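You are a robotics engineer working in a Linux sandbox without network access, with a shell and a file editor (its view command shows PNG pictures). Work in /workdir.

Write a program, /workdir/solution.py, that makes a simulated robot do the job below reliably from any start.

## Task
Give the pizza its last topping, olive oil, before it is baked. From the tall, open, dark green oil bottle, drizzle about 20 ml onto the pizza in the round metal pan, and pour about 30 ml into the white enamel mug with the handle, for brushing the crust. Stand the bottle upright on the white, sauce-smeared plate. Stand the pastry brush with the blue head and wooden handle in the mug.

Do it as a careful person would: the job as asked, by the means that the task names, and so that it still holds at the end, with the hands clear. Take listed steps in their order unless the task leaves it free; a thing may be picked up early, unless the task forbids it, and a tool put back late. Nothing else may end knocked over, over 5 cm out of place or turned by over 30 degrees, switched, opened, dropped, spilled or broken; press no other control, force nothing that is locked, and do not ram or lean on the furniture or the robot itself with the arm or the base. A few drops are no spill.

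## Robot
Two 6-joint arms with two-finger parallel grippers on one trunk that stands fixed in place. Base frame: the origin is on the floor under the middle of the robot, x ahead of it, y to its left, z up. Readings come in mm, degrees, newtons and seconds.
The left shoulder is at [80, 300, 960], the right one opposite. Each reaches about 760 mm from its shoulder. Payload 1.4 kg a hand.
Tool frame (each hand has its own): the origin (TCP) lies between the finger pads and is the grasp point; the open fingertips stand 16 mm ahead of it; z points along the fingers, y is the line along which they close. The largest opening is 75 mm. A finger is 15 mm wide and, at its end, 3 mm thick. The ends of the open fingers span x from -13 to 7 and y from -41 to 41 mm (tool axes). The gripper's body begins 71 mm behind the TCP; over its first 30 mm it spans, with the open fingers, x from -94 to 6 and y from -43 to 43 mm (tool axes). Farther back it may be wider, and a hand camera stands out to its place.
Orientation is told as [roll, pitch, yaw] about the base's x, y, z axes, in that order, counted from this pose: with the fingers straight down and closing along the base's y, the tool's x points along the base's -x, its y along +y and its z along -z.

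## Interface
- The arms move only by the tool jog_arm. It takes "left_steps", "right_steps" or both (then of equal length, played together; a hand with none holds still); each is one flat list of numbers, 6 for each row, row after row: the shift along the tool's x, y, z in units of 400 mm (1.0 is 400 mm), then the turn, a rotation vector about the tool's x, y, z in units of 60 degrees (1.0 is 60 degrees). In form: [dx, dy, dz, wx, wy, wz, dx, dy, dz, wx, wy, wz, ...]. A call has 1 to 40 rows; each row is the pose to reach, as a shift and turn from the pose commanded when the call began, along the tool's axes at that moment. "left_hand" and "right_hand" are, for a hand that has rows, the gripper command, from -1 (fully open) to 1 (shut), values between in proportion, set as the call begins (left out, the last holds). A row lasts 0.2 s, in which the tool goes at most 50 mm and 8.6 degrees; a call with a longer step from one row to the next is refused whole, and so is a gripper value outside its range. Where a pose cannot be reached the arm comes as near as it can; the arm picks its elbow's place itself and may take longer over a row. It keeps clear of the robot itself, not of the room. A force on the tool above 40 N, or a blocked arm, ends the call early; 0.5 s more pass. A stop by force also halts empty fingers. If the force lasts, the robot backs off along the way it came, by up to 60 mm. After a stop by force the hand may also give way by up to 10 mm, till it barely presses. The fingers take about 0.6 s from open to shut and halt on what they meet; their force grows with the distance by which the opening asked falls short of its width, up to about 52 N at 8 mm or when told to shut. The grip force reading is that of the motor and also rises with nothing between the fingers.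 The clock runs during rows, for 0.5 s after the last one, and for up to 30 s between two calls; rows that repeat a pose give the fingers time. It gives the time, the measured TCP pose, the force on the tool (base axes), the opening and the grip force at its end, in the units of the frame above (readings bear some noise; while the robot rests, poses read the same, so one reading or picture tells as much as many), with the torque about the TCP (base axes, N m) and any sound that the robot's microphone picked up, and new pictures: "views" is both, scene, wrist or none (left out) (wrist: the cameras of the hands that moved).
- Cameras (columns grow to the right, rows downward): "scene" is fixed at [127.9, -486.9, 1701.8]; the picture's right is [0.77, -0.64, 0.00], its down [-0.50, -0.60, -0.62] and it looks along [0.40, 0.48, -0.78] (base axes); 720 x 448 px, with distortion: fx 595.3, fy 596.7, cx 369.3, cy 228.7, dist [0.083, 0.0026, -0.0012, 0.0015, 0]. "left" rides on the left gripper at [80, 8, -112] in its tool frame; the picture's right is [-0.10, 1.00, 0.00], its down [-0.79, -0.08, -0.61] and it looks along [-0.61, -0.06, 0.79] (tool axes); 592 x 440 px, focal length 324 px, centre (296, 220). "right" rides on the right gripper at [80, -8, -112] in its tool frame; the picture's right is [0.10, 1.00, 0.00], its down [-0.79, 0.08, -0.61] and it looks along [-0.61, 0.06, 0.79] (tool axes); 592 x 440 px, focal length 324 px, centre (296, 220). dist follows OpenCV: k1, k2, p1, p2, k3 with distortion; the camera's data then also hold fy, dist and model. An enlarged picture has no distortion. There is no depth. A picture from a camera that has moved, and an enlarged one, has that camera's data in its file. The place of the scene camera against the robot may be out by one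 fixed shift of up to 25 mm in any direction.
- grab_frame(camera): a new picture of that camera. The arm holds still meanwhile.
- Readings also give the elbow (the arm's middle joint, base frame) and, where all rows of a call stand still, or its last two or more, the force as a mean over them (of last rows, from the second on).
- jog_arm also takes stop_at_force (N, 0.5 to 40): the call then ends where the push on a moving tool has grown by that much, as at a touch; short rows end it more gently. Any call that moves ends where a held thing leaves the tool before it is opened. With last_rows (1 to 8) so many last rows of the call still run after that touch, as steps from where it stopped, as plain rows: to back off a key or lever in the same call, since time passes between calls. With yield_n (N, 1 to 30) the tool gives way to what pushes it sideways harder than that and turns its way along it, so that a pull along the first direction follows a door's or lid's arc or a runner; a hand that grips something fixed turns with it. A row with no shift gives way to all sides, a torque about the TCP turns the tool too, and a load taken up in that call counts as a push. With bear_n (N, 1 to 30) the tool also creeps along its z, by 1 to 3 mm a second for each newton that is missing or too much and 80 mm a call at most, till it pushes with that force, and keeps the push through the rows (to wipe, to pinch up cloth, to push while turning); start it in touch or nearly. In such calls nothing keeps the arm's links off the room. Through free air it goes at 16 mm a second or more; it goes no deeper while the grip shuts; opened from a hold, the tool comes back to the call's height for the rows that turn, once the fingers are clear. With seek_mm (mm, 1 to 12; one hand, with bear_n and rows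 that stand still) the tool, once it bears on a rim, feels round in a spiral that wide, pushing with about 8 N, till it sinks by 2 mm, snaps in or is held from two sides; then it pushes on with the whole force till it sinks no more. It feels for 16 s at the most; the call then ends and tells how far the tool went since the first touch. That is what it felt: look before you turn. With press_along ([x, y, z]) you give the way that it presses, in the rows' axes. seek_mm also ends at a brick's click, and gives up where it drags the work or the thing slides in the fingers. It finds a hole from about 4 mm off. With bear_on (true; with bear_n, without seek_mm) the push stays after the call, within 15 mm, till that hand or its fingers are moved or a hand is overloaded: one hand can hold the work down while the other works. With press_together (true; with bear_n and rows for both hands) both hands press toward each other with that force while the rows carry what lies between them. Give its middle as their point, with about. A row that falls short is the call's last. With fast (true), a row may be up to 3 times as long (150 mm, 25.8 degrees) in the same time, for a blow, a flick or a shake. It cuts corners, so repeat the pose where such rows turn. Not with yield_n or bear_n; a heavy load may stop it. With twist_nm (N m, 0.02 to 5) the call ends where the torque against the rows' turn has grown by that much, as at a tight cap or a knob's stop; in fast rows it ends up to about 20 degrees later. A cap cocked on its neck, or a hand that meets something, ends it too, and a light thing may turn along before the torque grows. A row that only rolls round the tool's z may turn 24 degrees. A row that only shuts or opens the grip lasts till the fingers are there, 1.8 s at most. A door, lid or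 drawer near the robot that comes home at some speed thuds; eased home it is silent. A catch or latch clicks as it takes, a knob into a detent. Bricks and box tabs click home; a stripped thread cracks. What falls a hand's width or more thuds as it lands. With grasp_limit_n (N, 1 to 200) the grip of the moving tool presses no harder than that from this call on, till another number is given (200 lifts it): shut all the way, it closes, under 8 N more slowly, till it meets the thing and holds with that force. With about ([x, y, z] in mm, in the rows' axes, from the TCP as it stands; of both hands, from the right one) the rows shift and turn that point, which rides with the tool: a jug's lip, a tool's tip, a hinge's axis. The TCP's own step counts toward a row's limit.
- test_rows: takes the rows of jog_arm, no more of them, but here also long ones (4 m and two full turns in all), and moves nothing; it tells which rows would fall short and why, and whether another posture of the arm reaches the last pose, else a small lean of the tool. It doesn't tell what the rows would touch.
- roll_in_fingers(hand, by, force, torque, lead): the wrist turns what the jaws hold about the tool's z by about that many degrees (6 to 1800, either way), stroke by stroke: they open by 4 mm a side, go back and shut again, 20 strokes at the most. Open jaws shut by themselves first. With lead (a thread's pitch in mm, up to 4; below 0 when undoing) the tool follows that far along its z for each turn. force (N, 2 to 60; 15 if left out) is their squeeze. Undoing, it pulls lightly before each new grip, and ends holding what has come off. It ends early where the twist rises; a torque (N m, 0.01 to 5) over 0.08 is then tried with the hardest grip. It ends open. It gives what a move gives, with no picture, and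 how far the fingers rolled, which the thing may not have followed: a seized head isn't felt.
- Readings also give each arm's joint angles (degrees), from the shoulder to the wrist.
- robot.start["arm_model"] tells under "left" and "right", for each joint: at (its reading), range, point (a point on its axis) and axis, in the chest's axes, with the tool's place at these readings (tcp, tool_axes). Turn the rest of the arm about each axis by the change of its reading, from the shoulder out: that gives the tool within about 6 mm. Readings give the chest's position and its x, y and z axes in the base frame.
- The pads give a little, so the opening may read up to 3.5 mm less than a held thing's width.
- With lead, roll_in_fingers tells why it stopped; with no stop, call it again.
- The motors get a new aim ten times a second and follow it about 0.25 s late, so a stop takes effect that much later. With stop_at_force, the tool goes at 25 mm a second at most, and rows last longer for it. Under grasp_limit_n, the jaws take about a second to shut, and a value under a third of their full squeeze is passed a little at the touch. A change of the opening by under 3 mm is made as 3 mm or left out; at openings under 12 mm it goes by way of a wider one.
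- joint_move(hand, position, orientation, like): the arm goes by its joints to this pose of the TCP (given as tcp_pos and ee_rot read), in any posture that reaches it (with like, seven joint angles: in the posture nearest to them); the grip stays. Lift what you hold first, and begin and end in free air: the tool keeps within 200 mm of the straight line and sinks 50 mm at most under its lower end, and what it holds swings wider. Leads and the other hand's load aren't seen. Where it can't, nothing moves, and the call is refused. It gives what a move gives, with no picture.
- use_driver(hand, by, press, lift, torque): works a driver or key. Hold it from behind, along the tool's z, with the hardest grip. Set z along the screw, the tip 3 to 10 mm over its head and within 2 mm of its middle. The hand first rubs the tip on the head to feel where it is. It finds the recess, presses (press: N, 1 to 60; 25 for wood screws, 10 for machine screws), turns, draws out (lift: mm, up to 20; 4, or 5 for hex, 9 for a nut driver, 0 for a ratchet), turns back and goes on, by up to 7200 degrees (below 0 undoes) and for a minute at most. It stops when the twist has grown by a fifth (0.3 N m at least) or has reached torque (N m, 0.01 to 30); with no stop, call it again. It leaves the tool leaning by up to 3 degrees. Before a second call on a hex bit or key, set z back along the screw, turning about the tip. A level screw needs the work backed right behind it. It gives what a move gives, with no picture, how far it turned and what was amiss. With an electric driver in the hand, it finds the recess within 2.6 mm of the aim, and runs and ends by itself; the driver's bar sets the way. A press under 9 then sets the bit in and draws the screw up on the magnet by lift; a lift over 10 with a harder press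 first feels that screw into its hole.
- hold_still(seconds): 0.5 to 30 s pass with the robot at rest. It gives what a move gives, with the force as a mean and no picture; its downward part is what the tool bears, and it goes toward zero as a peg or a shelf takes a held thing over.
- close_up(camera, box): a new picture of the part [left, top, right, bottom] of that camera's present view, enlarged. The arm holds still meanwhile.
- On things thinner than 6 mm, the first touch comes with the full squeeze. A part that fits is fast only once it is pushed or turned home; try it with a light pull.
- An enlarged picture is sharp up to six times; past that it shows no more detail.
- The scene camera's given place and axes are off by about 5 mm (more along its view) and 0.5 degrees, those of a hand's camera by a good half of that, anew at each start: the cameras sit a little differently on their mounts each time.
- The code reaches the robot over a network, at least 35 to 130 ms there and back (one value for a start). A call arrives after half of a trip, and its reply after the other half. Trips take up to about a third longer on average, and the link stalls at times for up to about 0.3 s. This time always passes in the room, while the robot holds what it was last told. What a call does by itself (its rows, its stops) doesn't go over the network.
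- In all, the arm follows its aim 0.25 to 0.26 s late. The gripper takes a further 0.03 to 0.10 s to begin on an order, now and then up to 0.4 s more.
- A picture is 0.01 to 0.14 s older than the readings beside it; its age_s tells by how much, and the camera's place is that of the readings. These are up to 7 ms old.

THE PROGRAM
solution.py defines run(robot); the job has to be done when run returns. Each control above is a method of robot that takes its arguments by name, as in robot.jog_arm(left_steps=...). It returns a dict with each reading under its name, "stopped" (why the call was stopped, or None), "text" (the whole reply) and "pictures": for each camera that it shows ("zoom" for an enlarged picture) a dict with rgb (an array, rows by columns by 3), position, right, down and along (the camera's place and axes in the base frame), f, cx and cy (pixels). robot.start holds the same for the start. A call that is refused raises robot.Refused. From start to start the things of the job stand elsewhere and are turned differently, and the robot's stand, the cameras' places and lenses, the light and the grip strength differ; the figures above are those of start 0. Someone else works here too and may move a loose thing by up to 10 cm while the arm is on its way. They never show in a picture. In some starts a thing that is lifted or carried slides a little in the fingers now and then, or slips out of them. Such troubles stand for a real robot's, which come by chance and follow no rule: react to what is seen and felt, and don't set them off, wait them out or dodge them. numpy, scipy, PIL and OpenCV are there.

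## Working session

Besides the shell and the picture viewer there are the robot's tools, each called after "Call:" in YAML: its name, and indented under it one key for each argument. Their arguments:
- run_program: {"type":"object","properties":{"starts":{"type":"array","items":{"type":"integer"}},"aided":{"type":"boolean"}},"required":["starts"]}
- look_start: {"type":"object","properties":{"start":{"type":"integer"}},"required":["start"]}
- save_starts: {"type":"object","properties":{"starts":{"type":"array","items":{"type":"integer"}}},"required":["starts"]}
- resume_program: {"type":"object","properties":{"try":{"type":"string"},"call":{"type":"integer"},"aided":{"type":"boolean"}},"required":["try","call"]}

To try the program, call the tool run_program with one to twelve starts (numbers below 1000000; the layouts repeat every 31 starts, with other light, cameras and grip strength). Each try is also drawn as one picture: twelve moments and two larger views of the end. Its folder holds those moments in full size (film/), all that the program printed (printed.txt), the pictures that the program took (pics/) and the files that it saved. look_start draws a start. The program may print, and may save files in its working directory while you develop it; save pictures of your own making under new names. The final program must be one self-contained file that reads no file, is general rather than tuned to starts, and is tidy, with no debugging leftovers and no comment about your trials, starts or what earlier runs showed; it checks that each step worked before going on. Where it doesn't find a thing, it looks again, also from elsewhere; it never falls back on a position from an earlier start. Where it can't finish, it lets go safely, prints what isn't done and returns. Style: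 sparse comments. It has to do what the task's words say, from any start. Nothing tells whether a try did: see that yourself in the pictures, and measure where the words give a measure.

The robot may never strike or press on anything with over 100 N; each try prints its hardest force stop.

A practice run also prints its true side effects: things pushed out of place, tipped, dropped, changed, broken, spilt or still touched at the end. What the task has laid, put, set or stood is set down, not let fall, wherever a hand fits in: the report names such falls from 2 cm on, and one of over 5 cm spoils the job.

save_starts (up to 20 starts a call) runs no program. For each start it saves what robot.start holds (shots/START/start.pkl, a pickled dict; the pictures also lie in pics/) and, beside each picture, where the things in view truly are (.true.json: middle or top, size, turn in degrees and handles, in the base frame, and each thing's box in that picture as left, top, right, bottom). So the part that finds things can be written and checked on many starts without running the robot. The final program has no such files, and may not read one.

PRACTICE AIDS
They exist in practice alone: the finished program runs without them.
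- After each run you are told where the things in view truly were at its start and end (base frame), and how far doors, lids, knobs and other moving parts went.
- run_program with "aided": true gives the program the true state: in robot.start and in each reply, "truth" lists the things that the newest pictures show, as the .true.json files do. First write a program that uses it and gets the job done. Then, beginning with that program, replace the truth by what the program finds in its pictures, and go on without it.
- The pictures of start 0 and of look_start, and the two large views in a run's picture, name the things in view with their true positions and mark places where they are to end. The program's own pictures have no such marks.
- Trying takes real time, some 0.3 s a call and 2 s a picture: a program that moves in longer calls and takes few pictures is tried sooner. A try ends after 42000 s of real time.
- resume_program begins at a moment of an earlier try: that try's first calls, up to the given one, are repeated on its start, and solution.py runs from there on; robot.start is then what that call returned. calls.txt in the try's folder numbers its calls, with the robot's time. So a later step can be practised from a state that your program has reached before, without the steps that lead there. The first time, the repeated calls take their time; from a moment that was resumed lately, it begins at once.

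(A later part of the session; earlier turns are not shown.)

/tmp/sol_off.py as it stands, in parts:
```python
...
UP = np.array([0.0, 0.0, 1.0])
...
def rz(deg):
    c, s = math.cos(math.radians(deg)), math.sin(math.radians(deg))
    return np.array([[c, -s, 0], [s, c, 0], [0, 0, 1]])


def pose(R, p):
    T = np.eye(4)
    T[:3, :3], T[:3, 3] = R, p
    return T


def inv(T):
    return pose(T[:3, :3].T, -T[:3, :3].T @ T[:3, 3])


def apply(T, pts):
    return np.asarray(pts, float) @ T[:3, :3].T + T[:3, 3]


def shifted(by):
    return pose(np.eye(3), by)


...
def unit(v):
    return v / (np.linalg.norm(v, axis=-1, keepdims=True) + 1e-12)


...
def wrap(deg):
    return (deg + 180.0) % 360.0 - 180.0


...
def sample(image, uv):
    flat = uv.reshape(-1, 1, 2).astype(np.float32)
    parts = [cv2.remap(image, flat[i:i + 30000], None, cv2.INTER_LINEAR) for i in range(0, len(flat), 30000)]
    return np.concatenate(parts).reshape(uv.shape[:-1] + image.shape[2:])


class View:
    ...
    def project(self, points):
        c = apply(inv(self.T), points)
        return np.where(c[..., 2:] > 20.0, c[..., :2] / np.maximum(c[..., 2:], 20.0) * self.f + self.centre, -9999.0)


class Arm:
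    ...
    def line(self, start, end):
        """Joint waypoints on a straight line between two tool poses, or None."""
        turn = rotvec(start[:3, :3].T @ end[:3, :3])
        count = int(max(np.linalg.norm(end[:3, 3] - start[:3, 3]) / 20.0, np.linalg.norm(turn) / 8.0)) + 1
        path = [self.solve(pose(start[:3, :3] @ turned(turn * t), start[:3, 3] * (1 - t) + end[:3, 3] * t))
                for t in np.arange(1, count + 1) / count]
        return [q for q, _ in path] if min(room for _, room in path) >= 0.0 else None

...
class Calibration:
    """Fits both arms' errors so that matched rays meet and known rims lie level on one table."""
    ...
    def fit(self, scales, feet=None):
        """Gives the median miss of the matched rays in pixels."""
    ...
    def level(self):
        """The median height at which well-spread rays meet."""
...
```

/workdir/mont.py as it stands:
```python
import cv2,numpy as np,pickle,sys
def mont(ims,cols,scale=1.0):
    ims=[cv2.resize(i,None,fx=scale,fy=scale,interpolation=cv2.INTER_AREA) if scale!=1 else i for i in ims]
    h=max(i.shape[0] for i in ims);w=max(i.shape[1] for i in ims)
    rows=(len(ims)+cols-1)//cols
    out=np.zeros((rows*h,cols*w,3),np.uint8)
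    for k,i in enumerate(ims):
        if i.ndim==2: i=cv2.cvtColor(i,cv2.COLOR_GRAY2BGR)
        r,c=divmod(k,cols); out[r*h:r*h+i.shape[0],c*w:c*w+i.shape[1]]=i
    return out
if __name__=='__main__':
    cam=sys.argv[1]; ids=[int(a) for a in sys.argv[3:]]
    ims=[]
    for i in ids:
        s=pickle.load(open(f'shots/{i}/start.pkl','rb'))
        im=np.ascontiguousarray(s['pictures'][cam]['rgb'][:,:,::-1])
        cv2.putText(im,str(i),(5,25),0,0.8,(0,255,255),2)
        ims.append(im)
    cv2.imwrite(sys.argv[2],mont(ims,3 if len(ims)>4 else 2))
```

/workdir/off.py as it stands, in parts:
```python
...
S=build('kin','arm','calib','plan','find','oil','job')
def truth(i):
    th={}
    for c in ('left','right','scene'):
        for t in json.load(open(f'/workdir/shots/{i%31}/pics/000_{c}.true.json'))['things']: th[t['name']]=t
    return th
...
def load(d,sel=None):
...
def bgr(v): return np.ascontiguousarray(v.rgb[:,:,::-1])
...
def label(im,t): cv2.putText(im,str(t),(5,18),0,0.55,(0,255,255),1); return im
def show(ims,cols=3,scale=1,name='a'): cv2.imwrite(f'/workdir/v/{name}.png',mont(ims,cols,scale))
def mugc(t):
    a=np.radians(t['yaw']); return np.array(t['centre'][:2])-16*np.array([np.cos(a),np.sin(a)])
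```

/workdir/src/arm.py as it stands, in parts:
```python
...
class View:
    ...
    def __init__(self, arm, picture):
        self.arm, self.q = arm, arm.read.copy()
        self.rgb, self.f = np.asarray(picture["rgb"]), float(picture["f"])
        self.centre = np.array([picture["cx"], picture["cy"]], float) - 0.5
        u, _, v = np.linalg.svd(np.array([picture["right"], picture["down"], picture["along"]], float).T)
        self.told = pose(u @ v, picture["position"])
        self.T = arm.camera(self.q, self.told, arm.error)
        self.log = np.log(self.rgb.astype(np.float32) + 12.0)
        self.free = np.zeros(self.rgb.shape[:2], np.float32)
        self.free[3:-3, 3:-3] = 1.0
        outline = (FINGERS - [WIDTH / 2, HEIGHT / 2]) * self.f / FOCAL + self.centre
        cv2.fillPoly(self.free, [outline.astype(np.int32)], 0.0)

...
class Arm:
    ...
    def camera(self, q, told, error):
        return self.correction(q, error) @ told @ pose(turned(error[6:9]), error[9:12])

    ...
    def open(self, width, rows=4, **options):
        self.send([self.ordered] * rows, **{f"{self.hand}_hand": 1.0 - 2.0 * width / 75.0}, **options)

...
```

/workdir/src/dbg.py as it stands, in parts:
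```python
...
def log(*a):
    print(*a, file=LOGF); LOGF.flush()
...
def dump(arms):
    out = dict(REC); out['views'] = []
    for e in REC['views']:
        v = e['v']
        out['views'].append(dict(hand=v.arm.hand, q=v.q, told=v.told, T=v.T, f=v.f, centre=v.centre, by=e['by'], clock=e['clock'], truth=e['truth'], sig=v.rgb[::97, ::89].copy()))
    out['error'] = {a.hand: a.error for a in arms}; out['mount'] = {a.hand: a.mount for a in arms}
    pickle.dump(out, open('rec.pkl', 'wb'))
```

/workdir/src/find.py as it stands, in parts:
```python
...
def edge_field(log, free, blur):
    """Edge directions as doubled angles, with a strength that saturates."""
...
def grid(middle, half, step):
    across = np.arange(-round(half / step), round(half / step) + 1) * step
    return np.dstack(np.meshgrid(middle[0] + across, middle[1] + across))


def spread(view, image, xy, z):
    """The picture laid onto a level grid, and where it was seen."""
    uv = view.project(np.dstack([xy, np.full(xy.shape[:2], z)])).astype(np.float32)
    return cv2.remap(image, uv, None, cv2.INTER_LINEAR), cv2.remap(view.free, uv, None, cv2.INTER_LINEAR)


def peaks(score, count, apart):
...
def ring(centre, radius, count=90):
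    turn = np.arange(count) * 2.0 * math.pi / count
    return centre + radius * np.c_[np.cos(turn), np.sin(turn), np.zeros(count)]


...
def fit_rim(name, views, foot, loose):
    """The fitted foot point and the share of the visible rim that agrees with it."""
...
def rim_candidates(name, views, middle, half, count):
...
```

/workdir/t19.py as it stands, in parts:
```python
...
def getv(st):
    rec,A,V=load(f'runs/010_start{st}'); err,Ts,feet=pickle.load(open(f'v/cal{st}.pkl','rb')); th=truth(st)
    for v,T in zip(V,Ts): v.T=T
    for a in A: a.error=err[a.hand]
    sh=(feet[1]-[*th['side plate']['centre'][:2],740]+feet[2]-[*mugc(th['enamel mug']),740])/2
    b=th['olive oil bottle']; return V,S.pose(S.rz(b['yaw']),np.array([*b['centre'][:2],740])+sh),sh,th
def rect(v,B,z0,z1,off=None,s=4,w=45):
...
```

View /workdir/v/a.png

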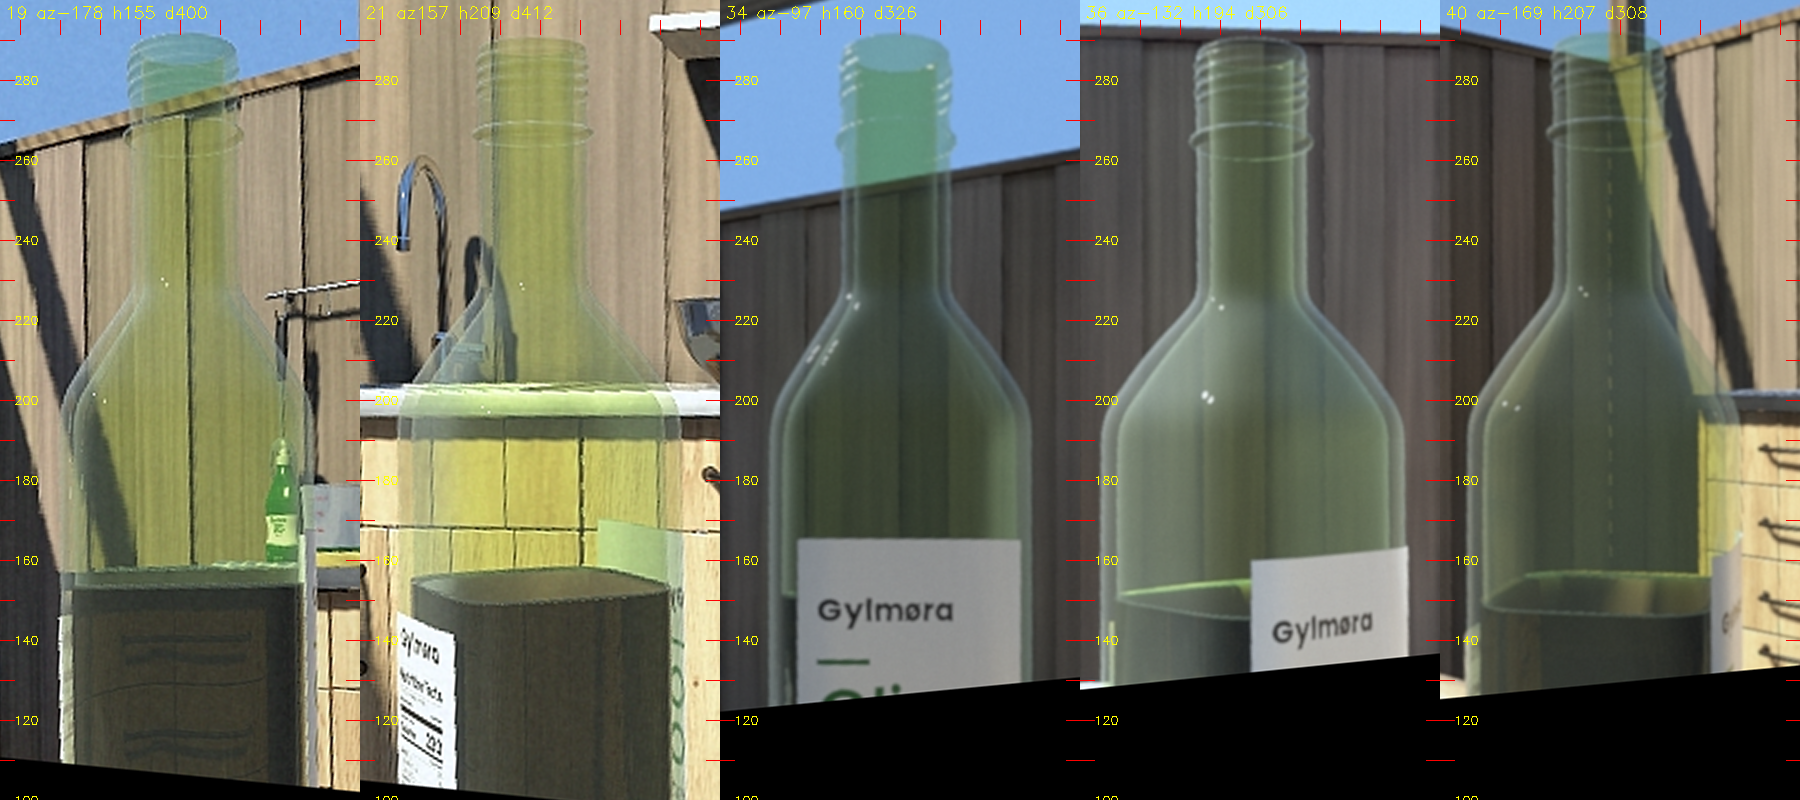

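```bash
cd /workdir; cat > t20.py <<'E'
from t19 import *
ims=[]
V,B,sh,th=getv(0); ims+=[rect(V[k],B,-10,190,31) for k in (33,35)]
V1,B1,sh1,th1=getv(1); ims+=[rect(V1[k],B1,-10,190,31) for k in (35,37)]
V2,B2,sh2,th2=getv(19); ims+=[rect(V2[k],B2,-10,190,31) for k in (20,)]
show(ims,5)
ims=[]
for V,sh,th in ((V,sh,th),(V1,sh1,th1),(V2,sh2,th2)):
    b=th['pastry brush']; Bb=S.pose(S.rz(b['yaw']),np.array([*b['centre'][:2],746])+sh)
    for v in V[18:]:
        if abs(v.f/324.4-1.8)<.05 and S.sample(v.free,v.project(Bb[:3,3][None]))[0]>0:
            u,w=np.meshgrid(np.arange(-120*3,120*3)/3,np.arange(35*3,-35*3,-1)/3)
            im=cv2.remap(bgr(v),v.project(S.apply(Bb,np.dstack([u,w,0*u]))).astype(np.float32),None,cv2.INTER_CUBIC)
            for uu in range(-100,101,20): cv2.line(im,((uu+120)*3,190),((uu+120)*3,210),(0,0,255),1)
            for ww in range(-20,21,10): cv2.line(im,(0,(35-ww)*3),(20,(35-ww)*3),(0,0,255),1)
            ims.append(label(im,str(S.apply(S.inv(Bb),v.T[:3,3]).round())))
show(ims[:10],2,name='b')
E
python t20.py
```

```text
(no output)
```

View /workdir/v/a.png

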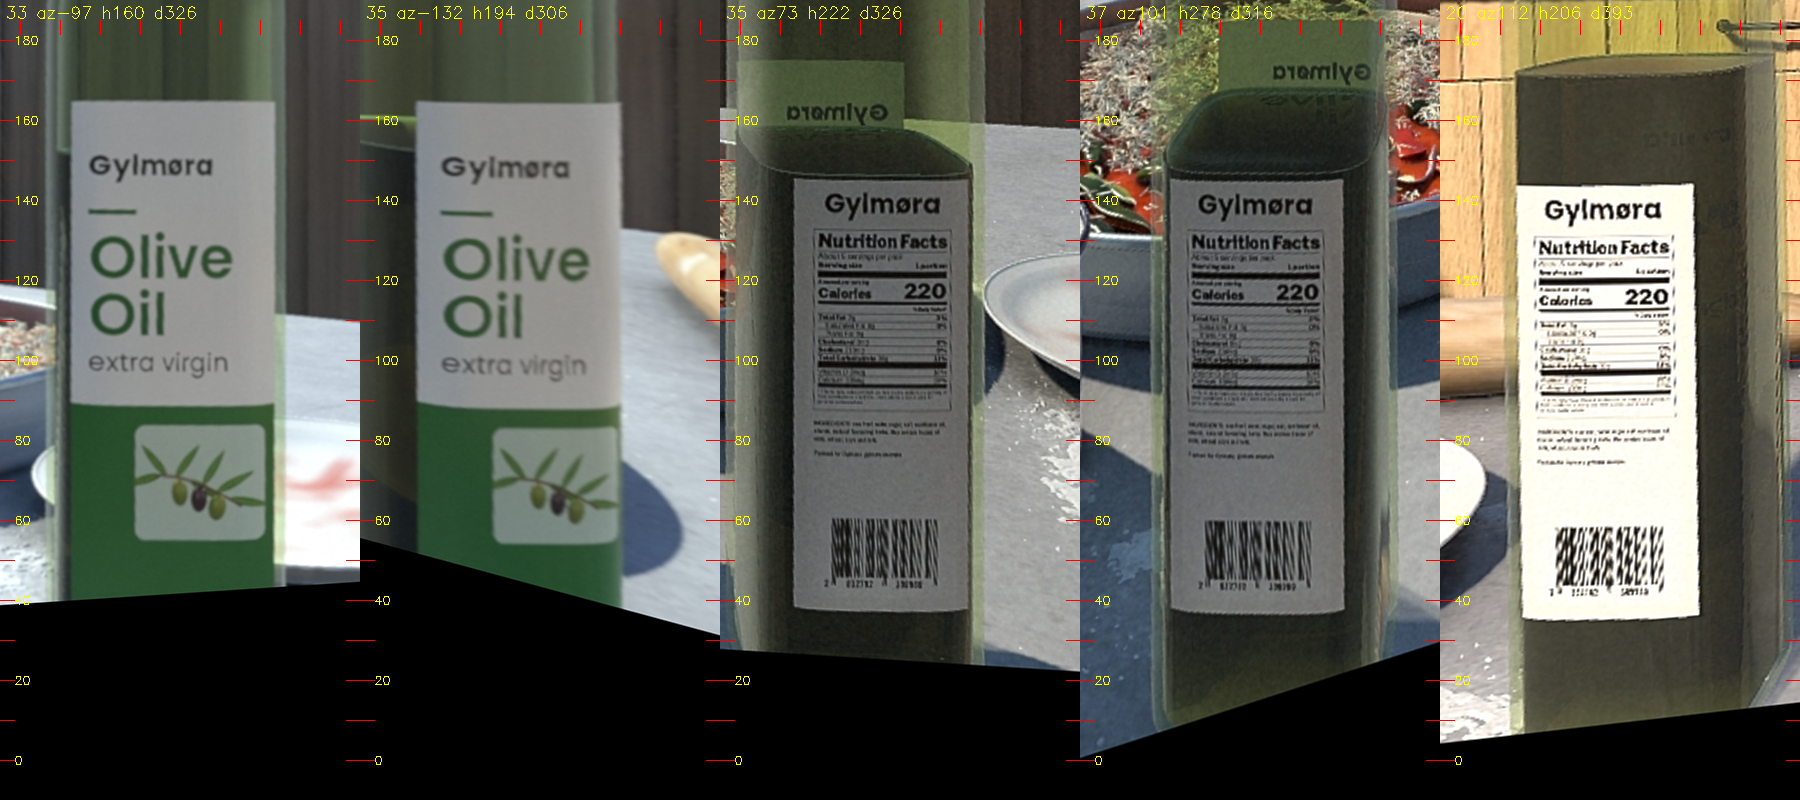

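View /workdir/v/b.png

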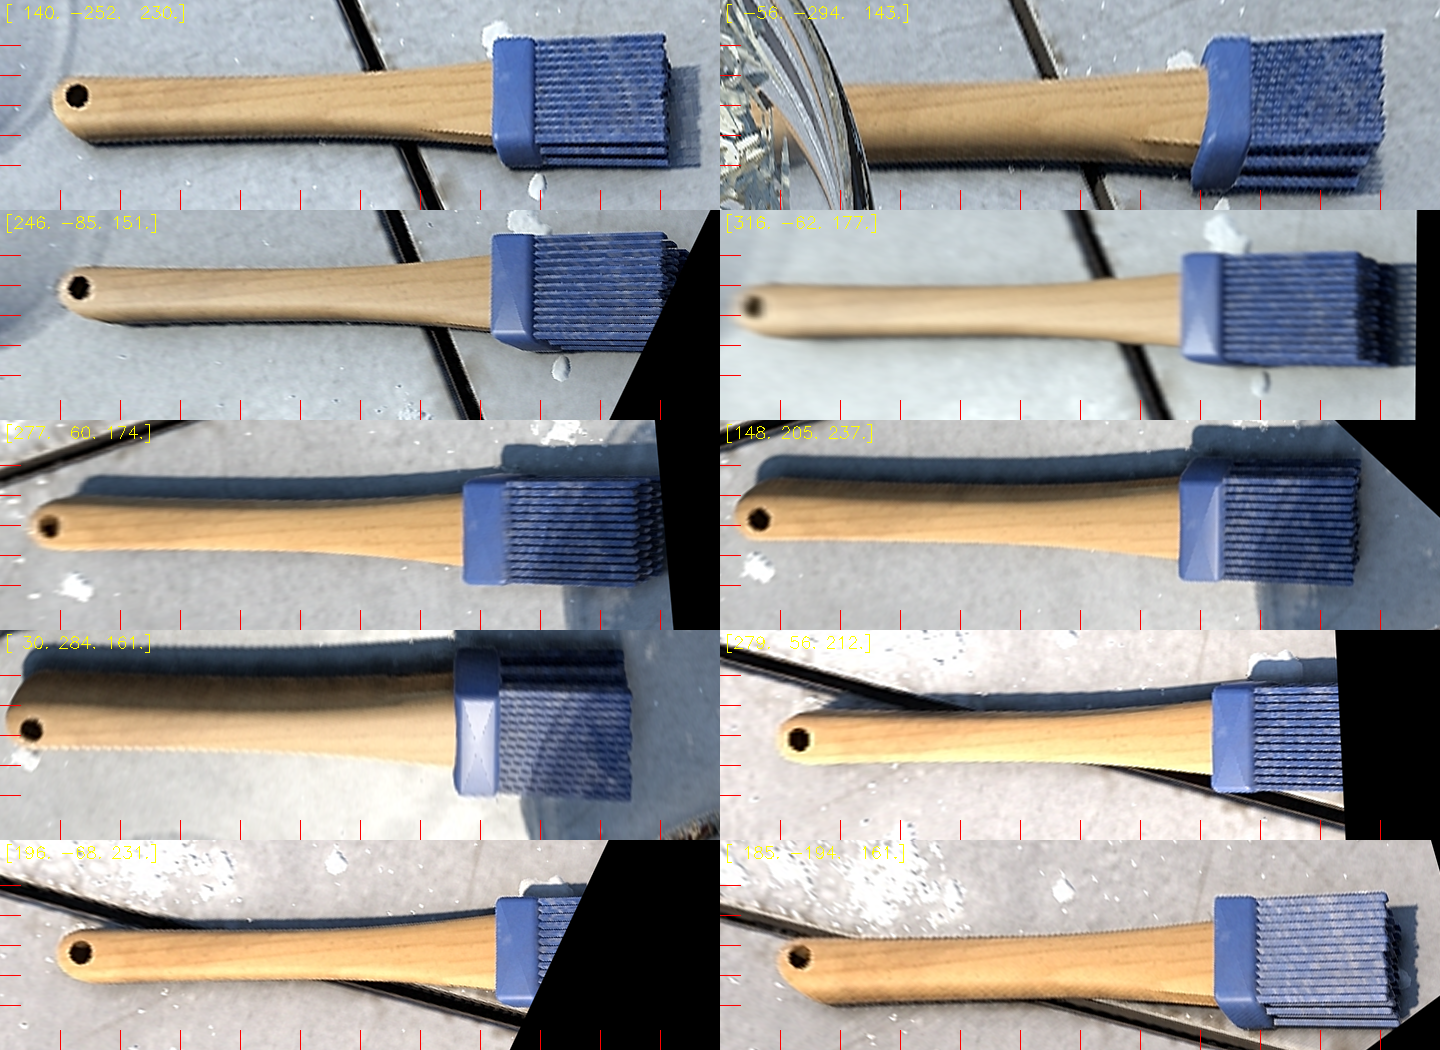

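```bash
cd /workdir; cat >> src/find.py <<'E'


# The bottle's sections: height, outer half-width, squareness. Its labels are on the -y and +y faces.
SECTIONS = np.array([[0, 29, 4.8], [4, 31, 4.8], [192, 31, 4.8], [202, 28.5, 3.6], [215, 20.5, 2.4], [228, 13.6, 2],
                     [288, 13.6, 2]])
TALL, WALL, BOTTOM = 288.0, 3.0, 8.0
LABELS = ((-1.0, 25.5, (89.0, 165.0), (20.0, 165.0)), (1.0, 22.0, (37.0, 144.5), (37.0, 144.5)))


def section(z, inset=0.0, count=72):
    half, power = (np.interp(z, SECTIONS[:, 0], column) for column in SECTIONS.T[1:])
    way = ring(np.zeros(3), 1.0, count)
    return way * (half - inset) / (abs(way) ** power).sum(1, keepdims=True) ** (1.0 / power) + z * UP


def shell(heights, inset):
    """Points, normals and upward tangents of the glass, section by section."""
    points = np.array([section(z, inset) for z in heights])
    up = unit(np.array([section(z + 1.0, inset) - section(z - 1.0, inset) for z in heights]))
    return points, unit(np.cross(np.roll(points, -1, 1) - np.roll(points, 1, 1), up)), up


SHELLS = shell(np.arange(10.0, 284.0, 7.0), 0.0), shell(np.arange(14.0, 190.0, 10.0), WALL)


def bottle_edges(eye):
    """Points and directions of the edges that show from the eye, all in the bottle's frame."""
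    parts = []
    for points, normals, up in SHELLS:
        facing, rows = abs((normals * unit(eye - points)).sum(2)), np.arange(len(points))
        left = np.cross(eye, points)[..., 2] > 0.0
        for side in (left, ~left):
            pick = np.where(side, facing, 9.0).argmin(1)
            parts.append(np.c_[points[rows, pick], up[rows, pick]][facing[rows, pick] < 0.15])
    for z, count in ((1.5, 36), (TALL, 12)):
        loop = section(z, count=count)
        loop = np.c_[loop, unit(np.roll(loop, -1, 0) - np.roll(loop, 1, 0))]
        parts.append(loop[(loop[:, :2] @ eye[:2] > 0.0) | (z == TALL)])
    for side, half, levels, (low, high) in LABELS:
        if side * eye[1] - 31.0 > 0.2 * abs(eye[0]):
            depth = lambda x: side * 31.0 * (1.0 - abs(x / 31.0) ** 4.8) ** (1 / 4.8)
            parts.append([[x, depth(x), z, 1, 0, 0] for z in levels for x in np.linspace(4.0 - half, half - 4.0, 12)])
            parts.append([[x, depth(x), z, 0, 0, 1] for x in (-half, half) for z in np.linspace(low + 4, high - 4, 14)])
    return np.hsplit(np.vstack(parts), 2)


def edge_votes(view, points, ways, blur):
    """How well the picture's edges follow the given ones (blur in pixels), and which of them are in view."""
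    if blur not in view.fields:
        view.fields[blur] = np.dstack([edge_field(view.log, view.free, blur), view.free])
    uv = view.project(points)
    x, y = np.moveaxis(unit(view.project(points + ways) - uv), -1, 0)
    field = sample(view.fields[blur], uv)
    return field[..., 0] * (y * y - x * x) - field[..., 1] * 2.0 * x * y, field[..., 2]


def bottle_score(views, B, blur, shifts=np.zeros((1, 3))):
    """Mean edge agreement of the bottle at pose B, for each shift; blur in mm."""
    votes, seen = 0.0, 40.0
    for view in views:
        points, ways = bottle_edges(apply(inv(B), view.T[:3, 3]))
        pixels = blur * view.f / np.linalg.norm(apply(B, 140.0 * UP) - view.T[:3, 3])
        pixels = 1.5 ** max(0, round(math.log(pixels, 1.5)))
        vote, free = edge_votes(view, apply(B, points) + shifts[:, None], ways @ B[:3, :3].T, pixels)
        votes, seen = votes + vote.sum(1), seen + free.sum(1)
    return votes / seen


def climb(score, steps, rounds=4):
    """The offsets from zero, found by a shrinking pattern search, at which the score is highest."""
    x, best = np.zeros(len(steps)), score(np.zeros(len(steps)))
    for size in 0.5 ** np.arange(rounds):
        for _ in range(8):
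            before = x
            for step in np.diag(steps) * size:
                for trial in (x + step, x - step):
                    value = score(trial)
                    if value > best:
                        x, best = trial, value
                        break
            if x is before:
                break
            value = score(2.0 * x - before)
            if value > best:
                x, best = 2.0 * x - before, value
    return x, best


def standing(x):
    return pose(rz(x[3]), x[:3])


def fit_bottle(views, B, reach=0.0, turns=(0.0,)):
    """The pose and score of a standing bottle near B."""
    views = [view for view in views if sample(view.free, view.project(apply(B, np.outer([20, 80, 140, 200], UP)))).any()]
    if not views:
        return B, 0.0
    shifts = np.c_[grid((0.0, 0.0), reach, 3.0).reshape(-1, 2), np.zeros((2 * round(reach / 3.0) + 1) ** 2)]
    scores = np.array([bottle_score(views, B @ standing([0, 0, 0, turn]), 2.5, shifts) for turn in turns])
    fits = []
    for k in np.argsort(-scores.max(1))[:3]:
        C = shifted(shifts[scores[k].argmax()]) @ B @ standing([0, 0, 0, turns[k]])
        for blur in (2.5, 1.0):
            held = lambda x: 0.002 * (C[2, 3] + x[2] - B[2, 3]) ** 2
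            x, score = climb(lambda x: bottle_score(views, C @ standing(x), blur)[0] - held(x), [blur, blur, 1.0, 2 * blur], 3)
            C = C @ standing(x)
        fits.append((C, score))
    return max(fits, key=lambda fit: fit[1])


def tint(view, table, weights, low, high):
    """A 0..1 map of one colour contrast, counted from the table's own colour."""
    contrast = cv2.GaussianBlur(view.log, (0, 0), 0.7) @ np.float32(weights)
    patch, free = spread(view, contrast, grid((560.0, 60.0), 500.0, 10.0), table)
    bright = spread(view, view.log.min(2), grid((560.0, 60.0), 500.0, 10.0), table)[0][free > 0.99]
    neutral = np.median(patch[free > 0.99][bright >= np.median(bright)]) if len(bright) > 30 else 0.0
    return np.clip((contrast - np.clip(neutral, -0.15, 0.15) - low) / (high - low), 0.0, 1.0).astype(np.float32)


def find_bottle(views, middle, half):
    xy, green, seen = grid(middle, half, 5.0), 0.0, 3.0
    for view in views:
        image = tint(view, middle[2], (-0.6, 1.0, -0.4), 0.06, 0.16)
        for z in (25.0, 60.0, 100.0, 140.0, 180.0, 210.0):
            value, free = spread(view, image, xy, middle[2] + z)
            green, seen = green + value * free, seen + free
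    score = cv2.GaussianBlur(green / seen, (0, 0), 3.0)
    places = [(i, j) for i, j in peaks(score, 3, 8) if score[i, j] > 0.7 * score.max()]
    fits = [fit_bottle(views, shifted([*xy[i, j], middle[2]]), 27.0, np.arange(0.0, 360.0, 12.0)) for i, j in places]
    return max(fits, key=lambda fit: fit[1]) if fits else (shifted(middle), 0.0)


def brush_masks(u, v):
    """Weights for wood and for blue at places along and across the brush; its head is at +u."""
    box = lambda low, high, half: (np.clip(np.minimum(u - low, high - u) / 3.0 + 0.5, 0, 1)
                                   * np.clip((half - abs(v)) / 3.0 + 0.5, 0, 1))
    masks = []
    for low, high, half in ((-102.0, 44.0, 9.0), (44.0, 103.0, 18.0)):
        inner, outer = box(low, high, half), box(low - 10.0, high + 10.0, half + 12.0)
        masks.append(inner / inner.sum() - (outer - inner) / (outer - inner).sum())
    return masks


def find_brush(views, middle, half):
    z, maps = middle[2] + 6.0, []
    for view in views:
        wood = tint(view, middle[2], (1, 0, -1), 0.15, 0.35) * (1.0 - tint(view, middle[2], (1, -1, 0), 0.45, 0.6))
        maps.append(np.dstack([wood, tint(view, middle[2], (0, -1, 1), 0.18, 0.33)]))

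    def mosaic(xy):
        total, seen = 0.0, 0.02
        for view, image in zip(views, maps):
            value, free = spread(view, image, xy, z)
            weight = free[..., None] * (400.0 / np.linalg.norm(np.dstack([xy, np.full(free.shape, z)]) - view.T[:3, 3], axis=2, keepdims=True)) ** 2
            total, seen = total + value * weight, seen + weight
        return (total / seen).astype(np.float32)

    xy, best = grid(middle, half + 110.0, 4.0), (0.0, middle[:2], 0.0)
    image, kernel = mosaic(xy), grid((0.0, 0.0), 120.0, 4.0)
    for yaw in np.arange(0.0, 360.0, 6.0):
        masks = brush_masks(*(kernel @ rz(yaw)[:2, :2]).transpose(2, 0, 1))
        wood, blue = (cv2.filter2D(image[..., k].copy(), -1, masks[k], borderType=cv2.BORDER_CONSTANT) for k in (0, 1))
        score = np.maximum(wood, 0.0) * (0.15 + np.maximum(blue, 0.0)) * (abs(xy - middle[:2]).max(2) <= half)
        if score.max() > best[0]:
            best = (score.max(), xy.reshape(-1, 2)[score.argmax()], yaw)
    B, xy = standing([*best[1], z, best[2]]), grid(best[1], 135.0, 1.5)
    image = mosaic(xy)

    def agreement(x):
        C = B @ standing([x[0], x[1], 0.0, x[2]])
        masks = brush_masks(*((xy - C[:2, 3]) @ C[:2, :2]).transpose(2, 0, 1))
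        return max(0.0, (image[..., 0] * masks[0]).sum()) * (0.15 + max(0.0, (image[..., 1] * masks[1]).sum()))

    x, score = climb(agreement, [3.0, 2.0, 2.0])
    return B @ standing([x[0], x[1], 0.0, x[2]]), score
E
sed -i 's/        self.free = np.zeros(self.rgb.shape\[:2\], np.float32)/        self.fields, self.free = {}, np.zeros(self.rgb.shape[:2], np.float32)/' src/arm.py
cat > t21.py <<'E'
from off import *
def yaw(B): return np.degrees(np.arctan2(B[1,0],B[0,0]))
def cal(d):
    rec,A,V=load(d); st=rec['start']; f=f'v/cal{st}.pkl'
    if not os.path.exists(f):
        W=V[:18]
        for a in A: a.error[:]=0
        for v in W: v.T=v.arm.camera(v.q,v.told,v.arm.error)
        C=S.Calibration(A,W); e=C.fit((30,15,8,4,2,1,1,.6,.6,.6)); z=C.level()-8
        feet={n:S.fit_rim(n,W,S.rim_candidates(n,W,np.array([560,100,z]),620,1)[0][0],20.)[0] for n in S.RIMS}
        zz=np.mean([f[2] for f in feet.values()]); feet={n:np.r_[f[:2],zz] for n,f in feet.items()}
        C.fit((3,2,2,1,1,1,.7,.7,.7,.7),feet)
        o=[S.fit_rim(n,W,f+[0,0,C.x[-1]]+C.x[C.count-9+3*k:][:3],20.)[0] for k,(n,f) in enumerate(feet.items())]
        pickle.dump(({a.hand:a.error for a in A},[v.T for v in V],o),open(f,'wb'))
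    err,Ts,feet=pickle.load(open(f,'rb'))
    for v,T in zip(V,Ts): v.T=T
    for a in A: a.error=err[a.hand]
    return rec,A,V,feet
if __name__=='__main__':
  for d in sys.argv[1:]:
    rec,A,V,feet=cal(d); st=rec['start']; th=truth(st); z=np.mean([f[2] for f in feet]); t=time.time()
    B,s=S.find_bottle(V[:18],np.array([560,100,z]),620); b=th['olive oil bottle']; t1=time.time()
    K,k=S.find_brush(V[:18],np.array([560,100,z]),620); c=th['pastry brush']
    print(st,'mug',feet[2]-[*mugc(th['enamel mug']),740],'bottle',B[:3,3]-[*b['centre'][:2],740],'%.1f %.2f'%(S.wrap(yaw(B)-b['yaw']),s),'brush',K[:3,3]-c['centre'],'%.1f %.2f'%(S.wrap(yaw(K)-c['yaw']),k),'t %.1f %.1f'%(t1-t,time.time()-t1))
    for v in V[18:]:
        if abs(v.f/324.4-2.2)<.05:
            C,s=S.fit_bottle([v],B,6.); print('  ',v.n,(C-B)[:3,3],'%.1f %.2f'%(S.wrap(yaw(C)-yaw(B)),s),end='')
    print()
E
python t21.py runs/010_start* runs/009_start*
```

```text
0 mug [ 7.8 -6.8  0.5] bottle [ 5.6 -6.3  1.6] -1.3 0.47 brush [ 9.  -9.8  0.4] 0.0 0.56 t 11.9 2.5
   18 [  9.8 -17.1   0.8] -3.8 0.40   19 [ 15.7 -21.5   0.2] -2.5 0.27   20 [ 3.  -6.  -0.5] 1.2 0.36   21 [ 2.6 -2.   0. ] 1.5 0.24   22 [ 2.9 -5.9  2.5] 1.2 0.38   23 [ 6.9 -7.2  1.8] 0.5 0.31   24 [ 6.7 -7.  -0.8] 2.0 0.41   25 [ 18.5 -17.4   1. ] 3.8 0.25   33 [ 0.1 -1.5 -1.2] -2.2 0.44   34 [ 2.6  0.8 -1.2] 1.0 0.35   35 [-0.4  0.5 -2. ] 0.5 0.40   36 [-2.4  1.1 -1.8] 1.5 0.34   37 [ 0.2 -1.3 -0.8] -0.2 0.37   38 [-1.3 -0.3  0.2] 0.2 0.28   39 [ 8.8 -1.5  1.2] 6.2 0.39   40 [ 4.7  1.3 -0.5] 7.0 0.29
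1 mug [-5.2 -7.2  5.1] bottle [-4.3 -5.8  5.3] -1.2 0.47 brush [ -1.3 -11.8   5.1] 0.0 0.61 t 7.0 2.4
   18 [ 3.  -1.4 -1.2] 0.5 0.37   19 [ 2.8 -0.8 -0.8] -4.0 0.29   20 [ 4.3 -2.   0.2] 13.5 0.35   21 [ 6.2 -6.6 -2.2] 10.0 0.23   22 [ 11.4 -15.1   0.5] 8.8 0.39   23 [  9.7 -12.5   0.8] 10.7 0.25   24 [  2.4 -13.1  -1.5] -7.0 0.25   25 [  5.2 -11.2  -0.5] 5.0 0.19   33 [1.  6.3 0. ] 0.5 0.35   34 [-1.2  3.  -0.5] 0.2 0.31   35 [-1.8  1.7 -0.5] -0.5 0.39   36 [ 3.1  1.8 -1. ] 1.5 0.32   37 [-2.3  0.3 -0.5] 4.8 0.34   38 [ 2.8  2.1 -2. ] 1.5 0.24   39 [-0.2  2.1 -1.2] 0.2 0.34   40 [ 0.9  1.3 -0.8] 16.8 0.25
19 mug [-16.2  -0.3   3.7] bottle [-14.3   1.4   4.1] 0.8 0.48 brush [-18.2  -0.7   3.1] 0.8 0.52 t 6.8 2.5
   18 [ 1.2 -5.2 -1.8] 0.0 0.37   19 [ 2.1 -4.9 -1.2] 0.5 0.31   20 [ 1.5  1.3 -1. ] 0.0 0.38   21 [ 4.6 -5.2 -1.8] 2.5 0.28   22 [  8.1 -10.7  -1.2] -15.5 0.34   23 [13.2 -6.5  0.2] -2.5 0.31   24 [ 3.1 -1.3 -2. ] -0.2 0.33   25 [ 6.8 -3.  -1.8] -23.0 0.21   32 [ 0.9  2.9 -1.5] -0.8 0.40   33 [ 2.4  3.  -1.5] 4.0 0.31   34 [ 0.5 -1.4 -0.5] -1.0 0.39   35 [ 2.1 -0.2 -0.2] -0.8 0.33   36 [24.6 -2.4 -1. ] -2.5 0.47   37 [ 8.8  0.6 -0.2] 2.2 0.33   38 [ 3.7 -2.1 -0.5] -5.8 0.37   39 [ 5.4  2.8 -0.2] -4.2 0.29
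24 mug [-12.2   4.1   2.5] bottle [-9.2  4.5  1.9] -0.2 0.44 brush [-16.1   3.6   1.7] 0.2 0.38 t 11.2 2.3

26 mug [-2.1 -0.9 -0.7] bottle [-2.7  0.8 -1.2] 0.0 0.52 brush [-2.  -1.9 -1.7] 3.0 0.35 t 7.2 2.3

9 mug [-2.4  1.6  1.3] bottle [-0.3  4.   2.1] -1.0 0.53 brush [-7.6  2.3  0.9] 2.2 0.60 t 11.6 2.8
```

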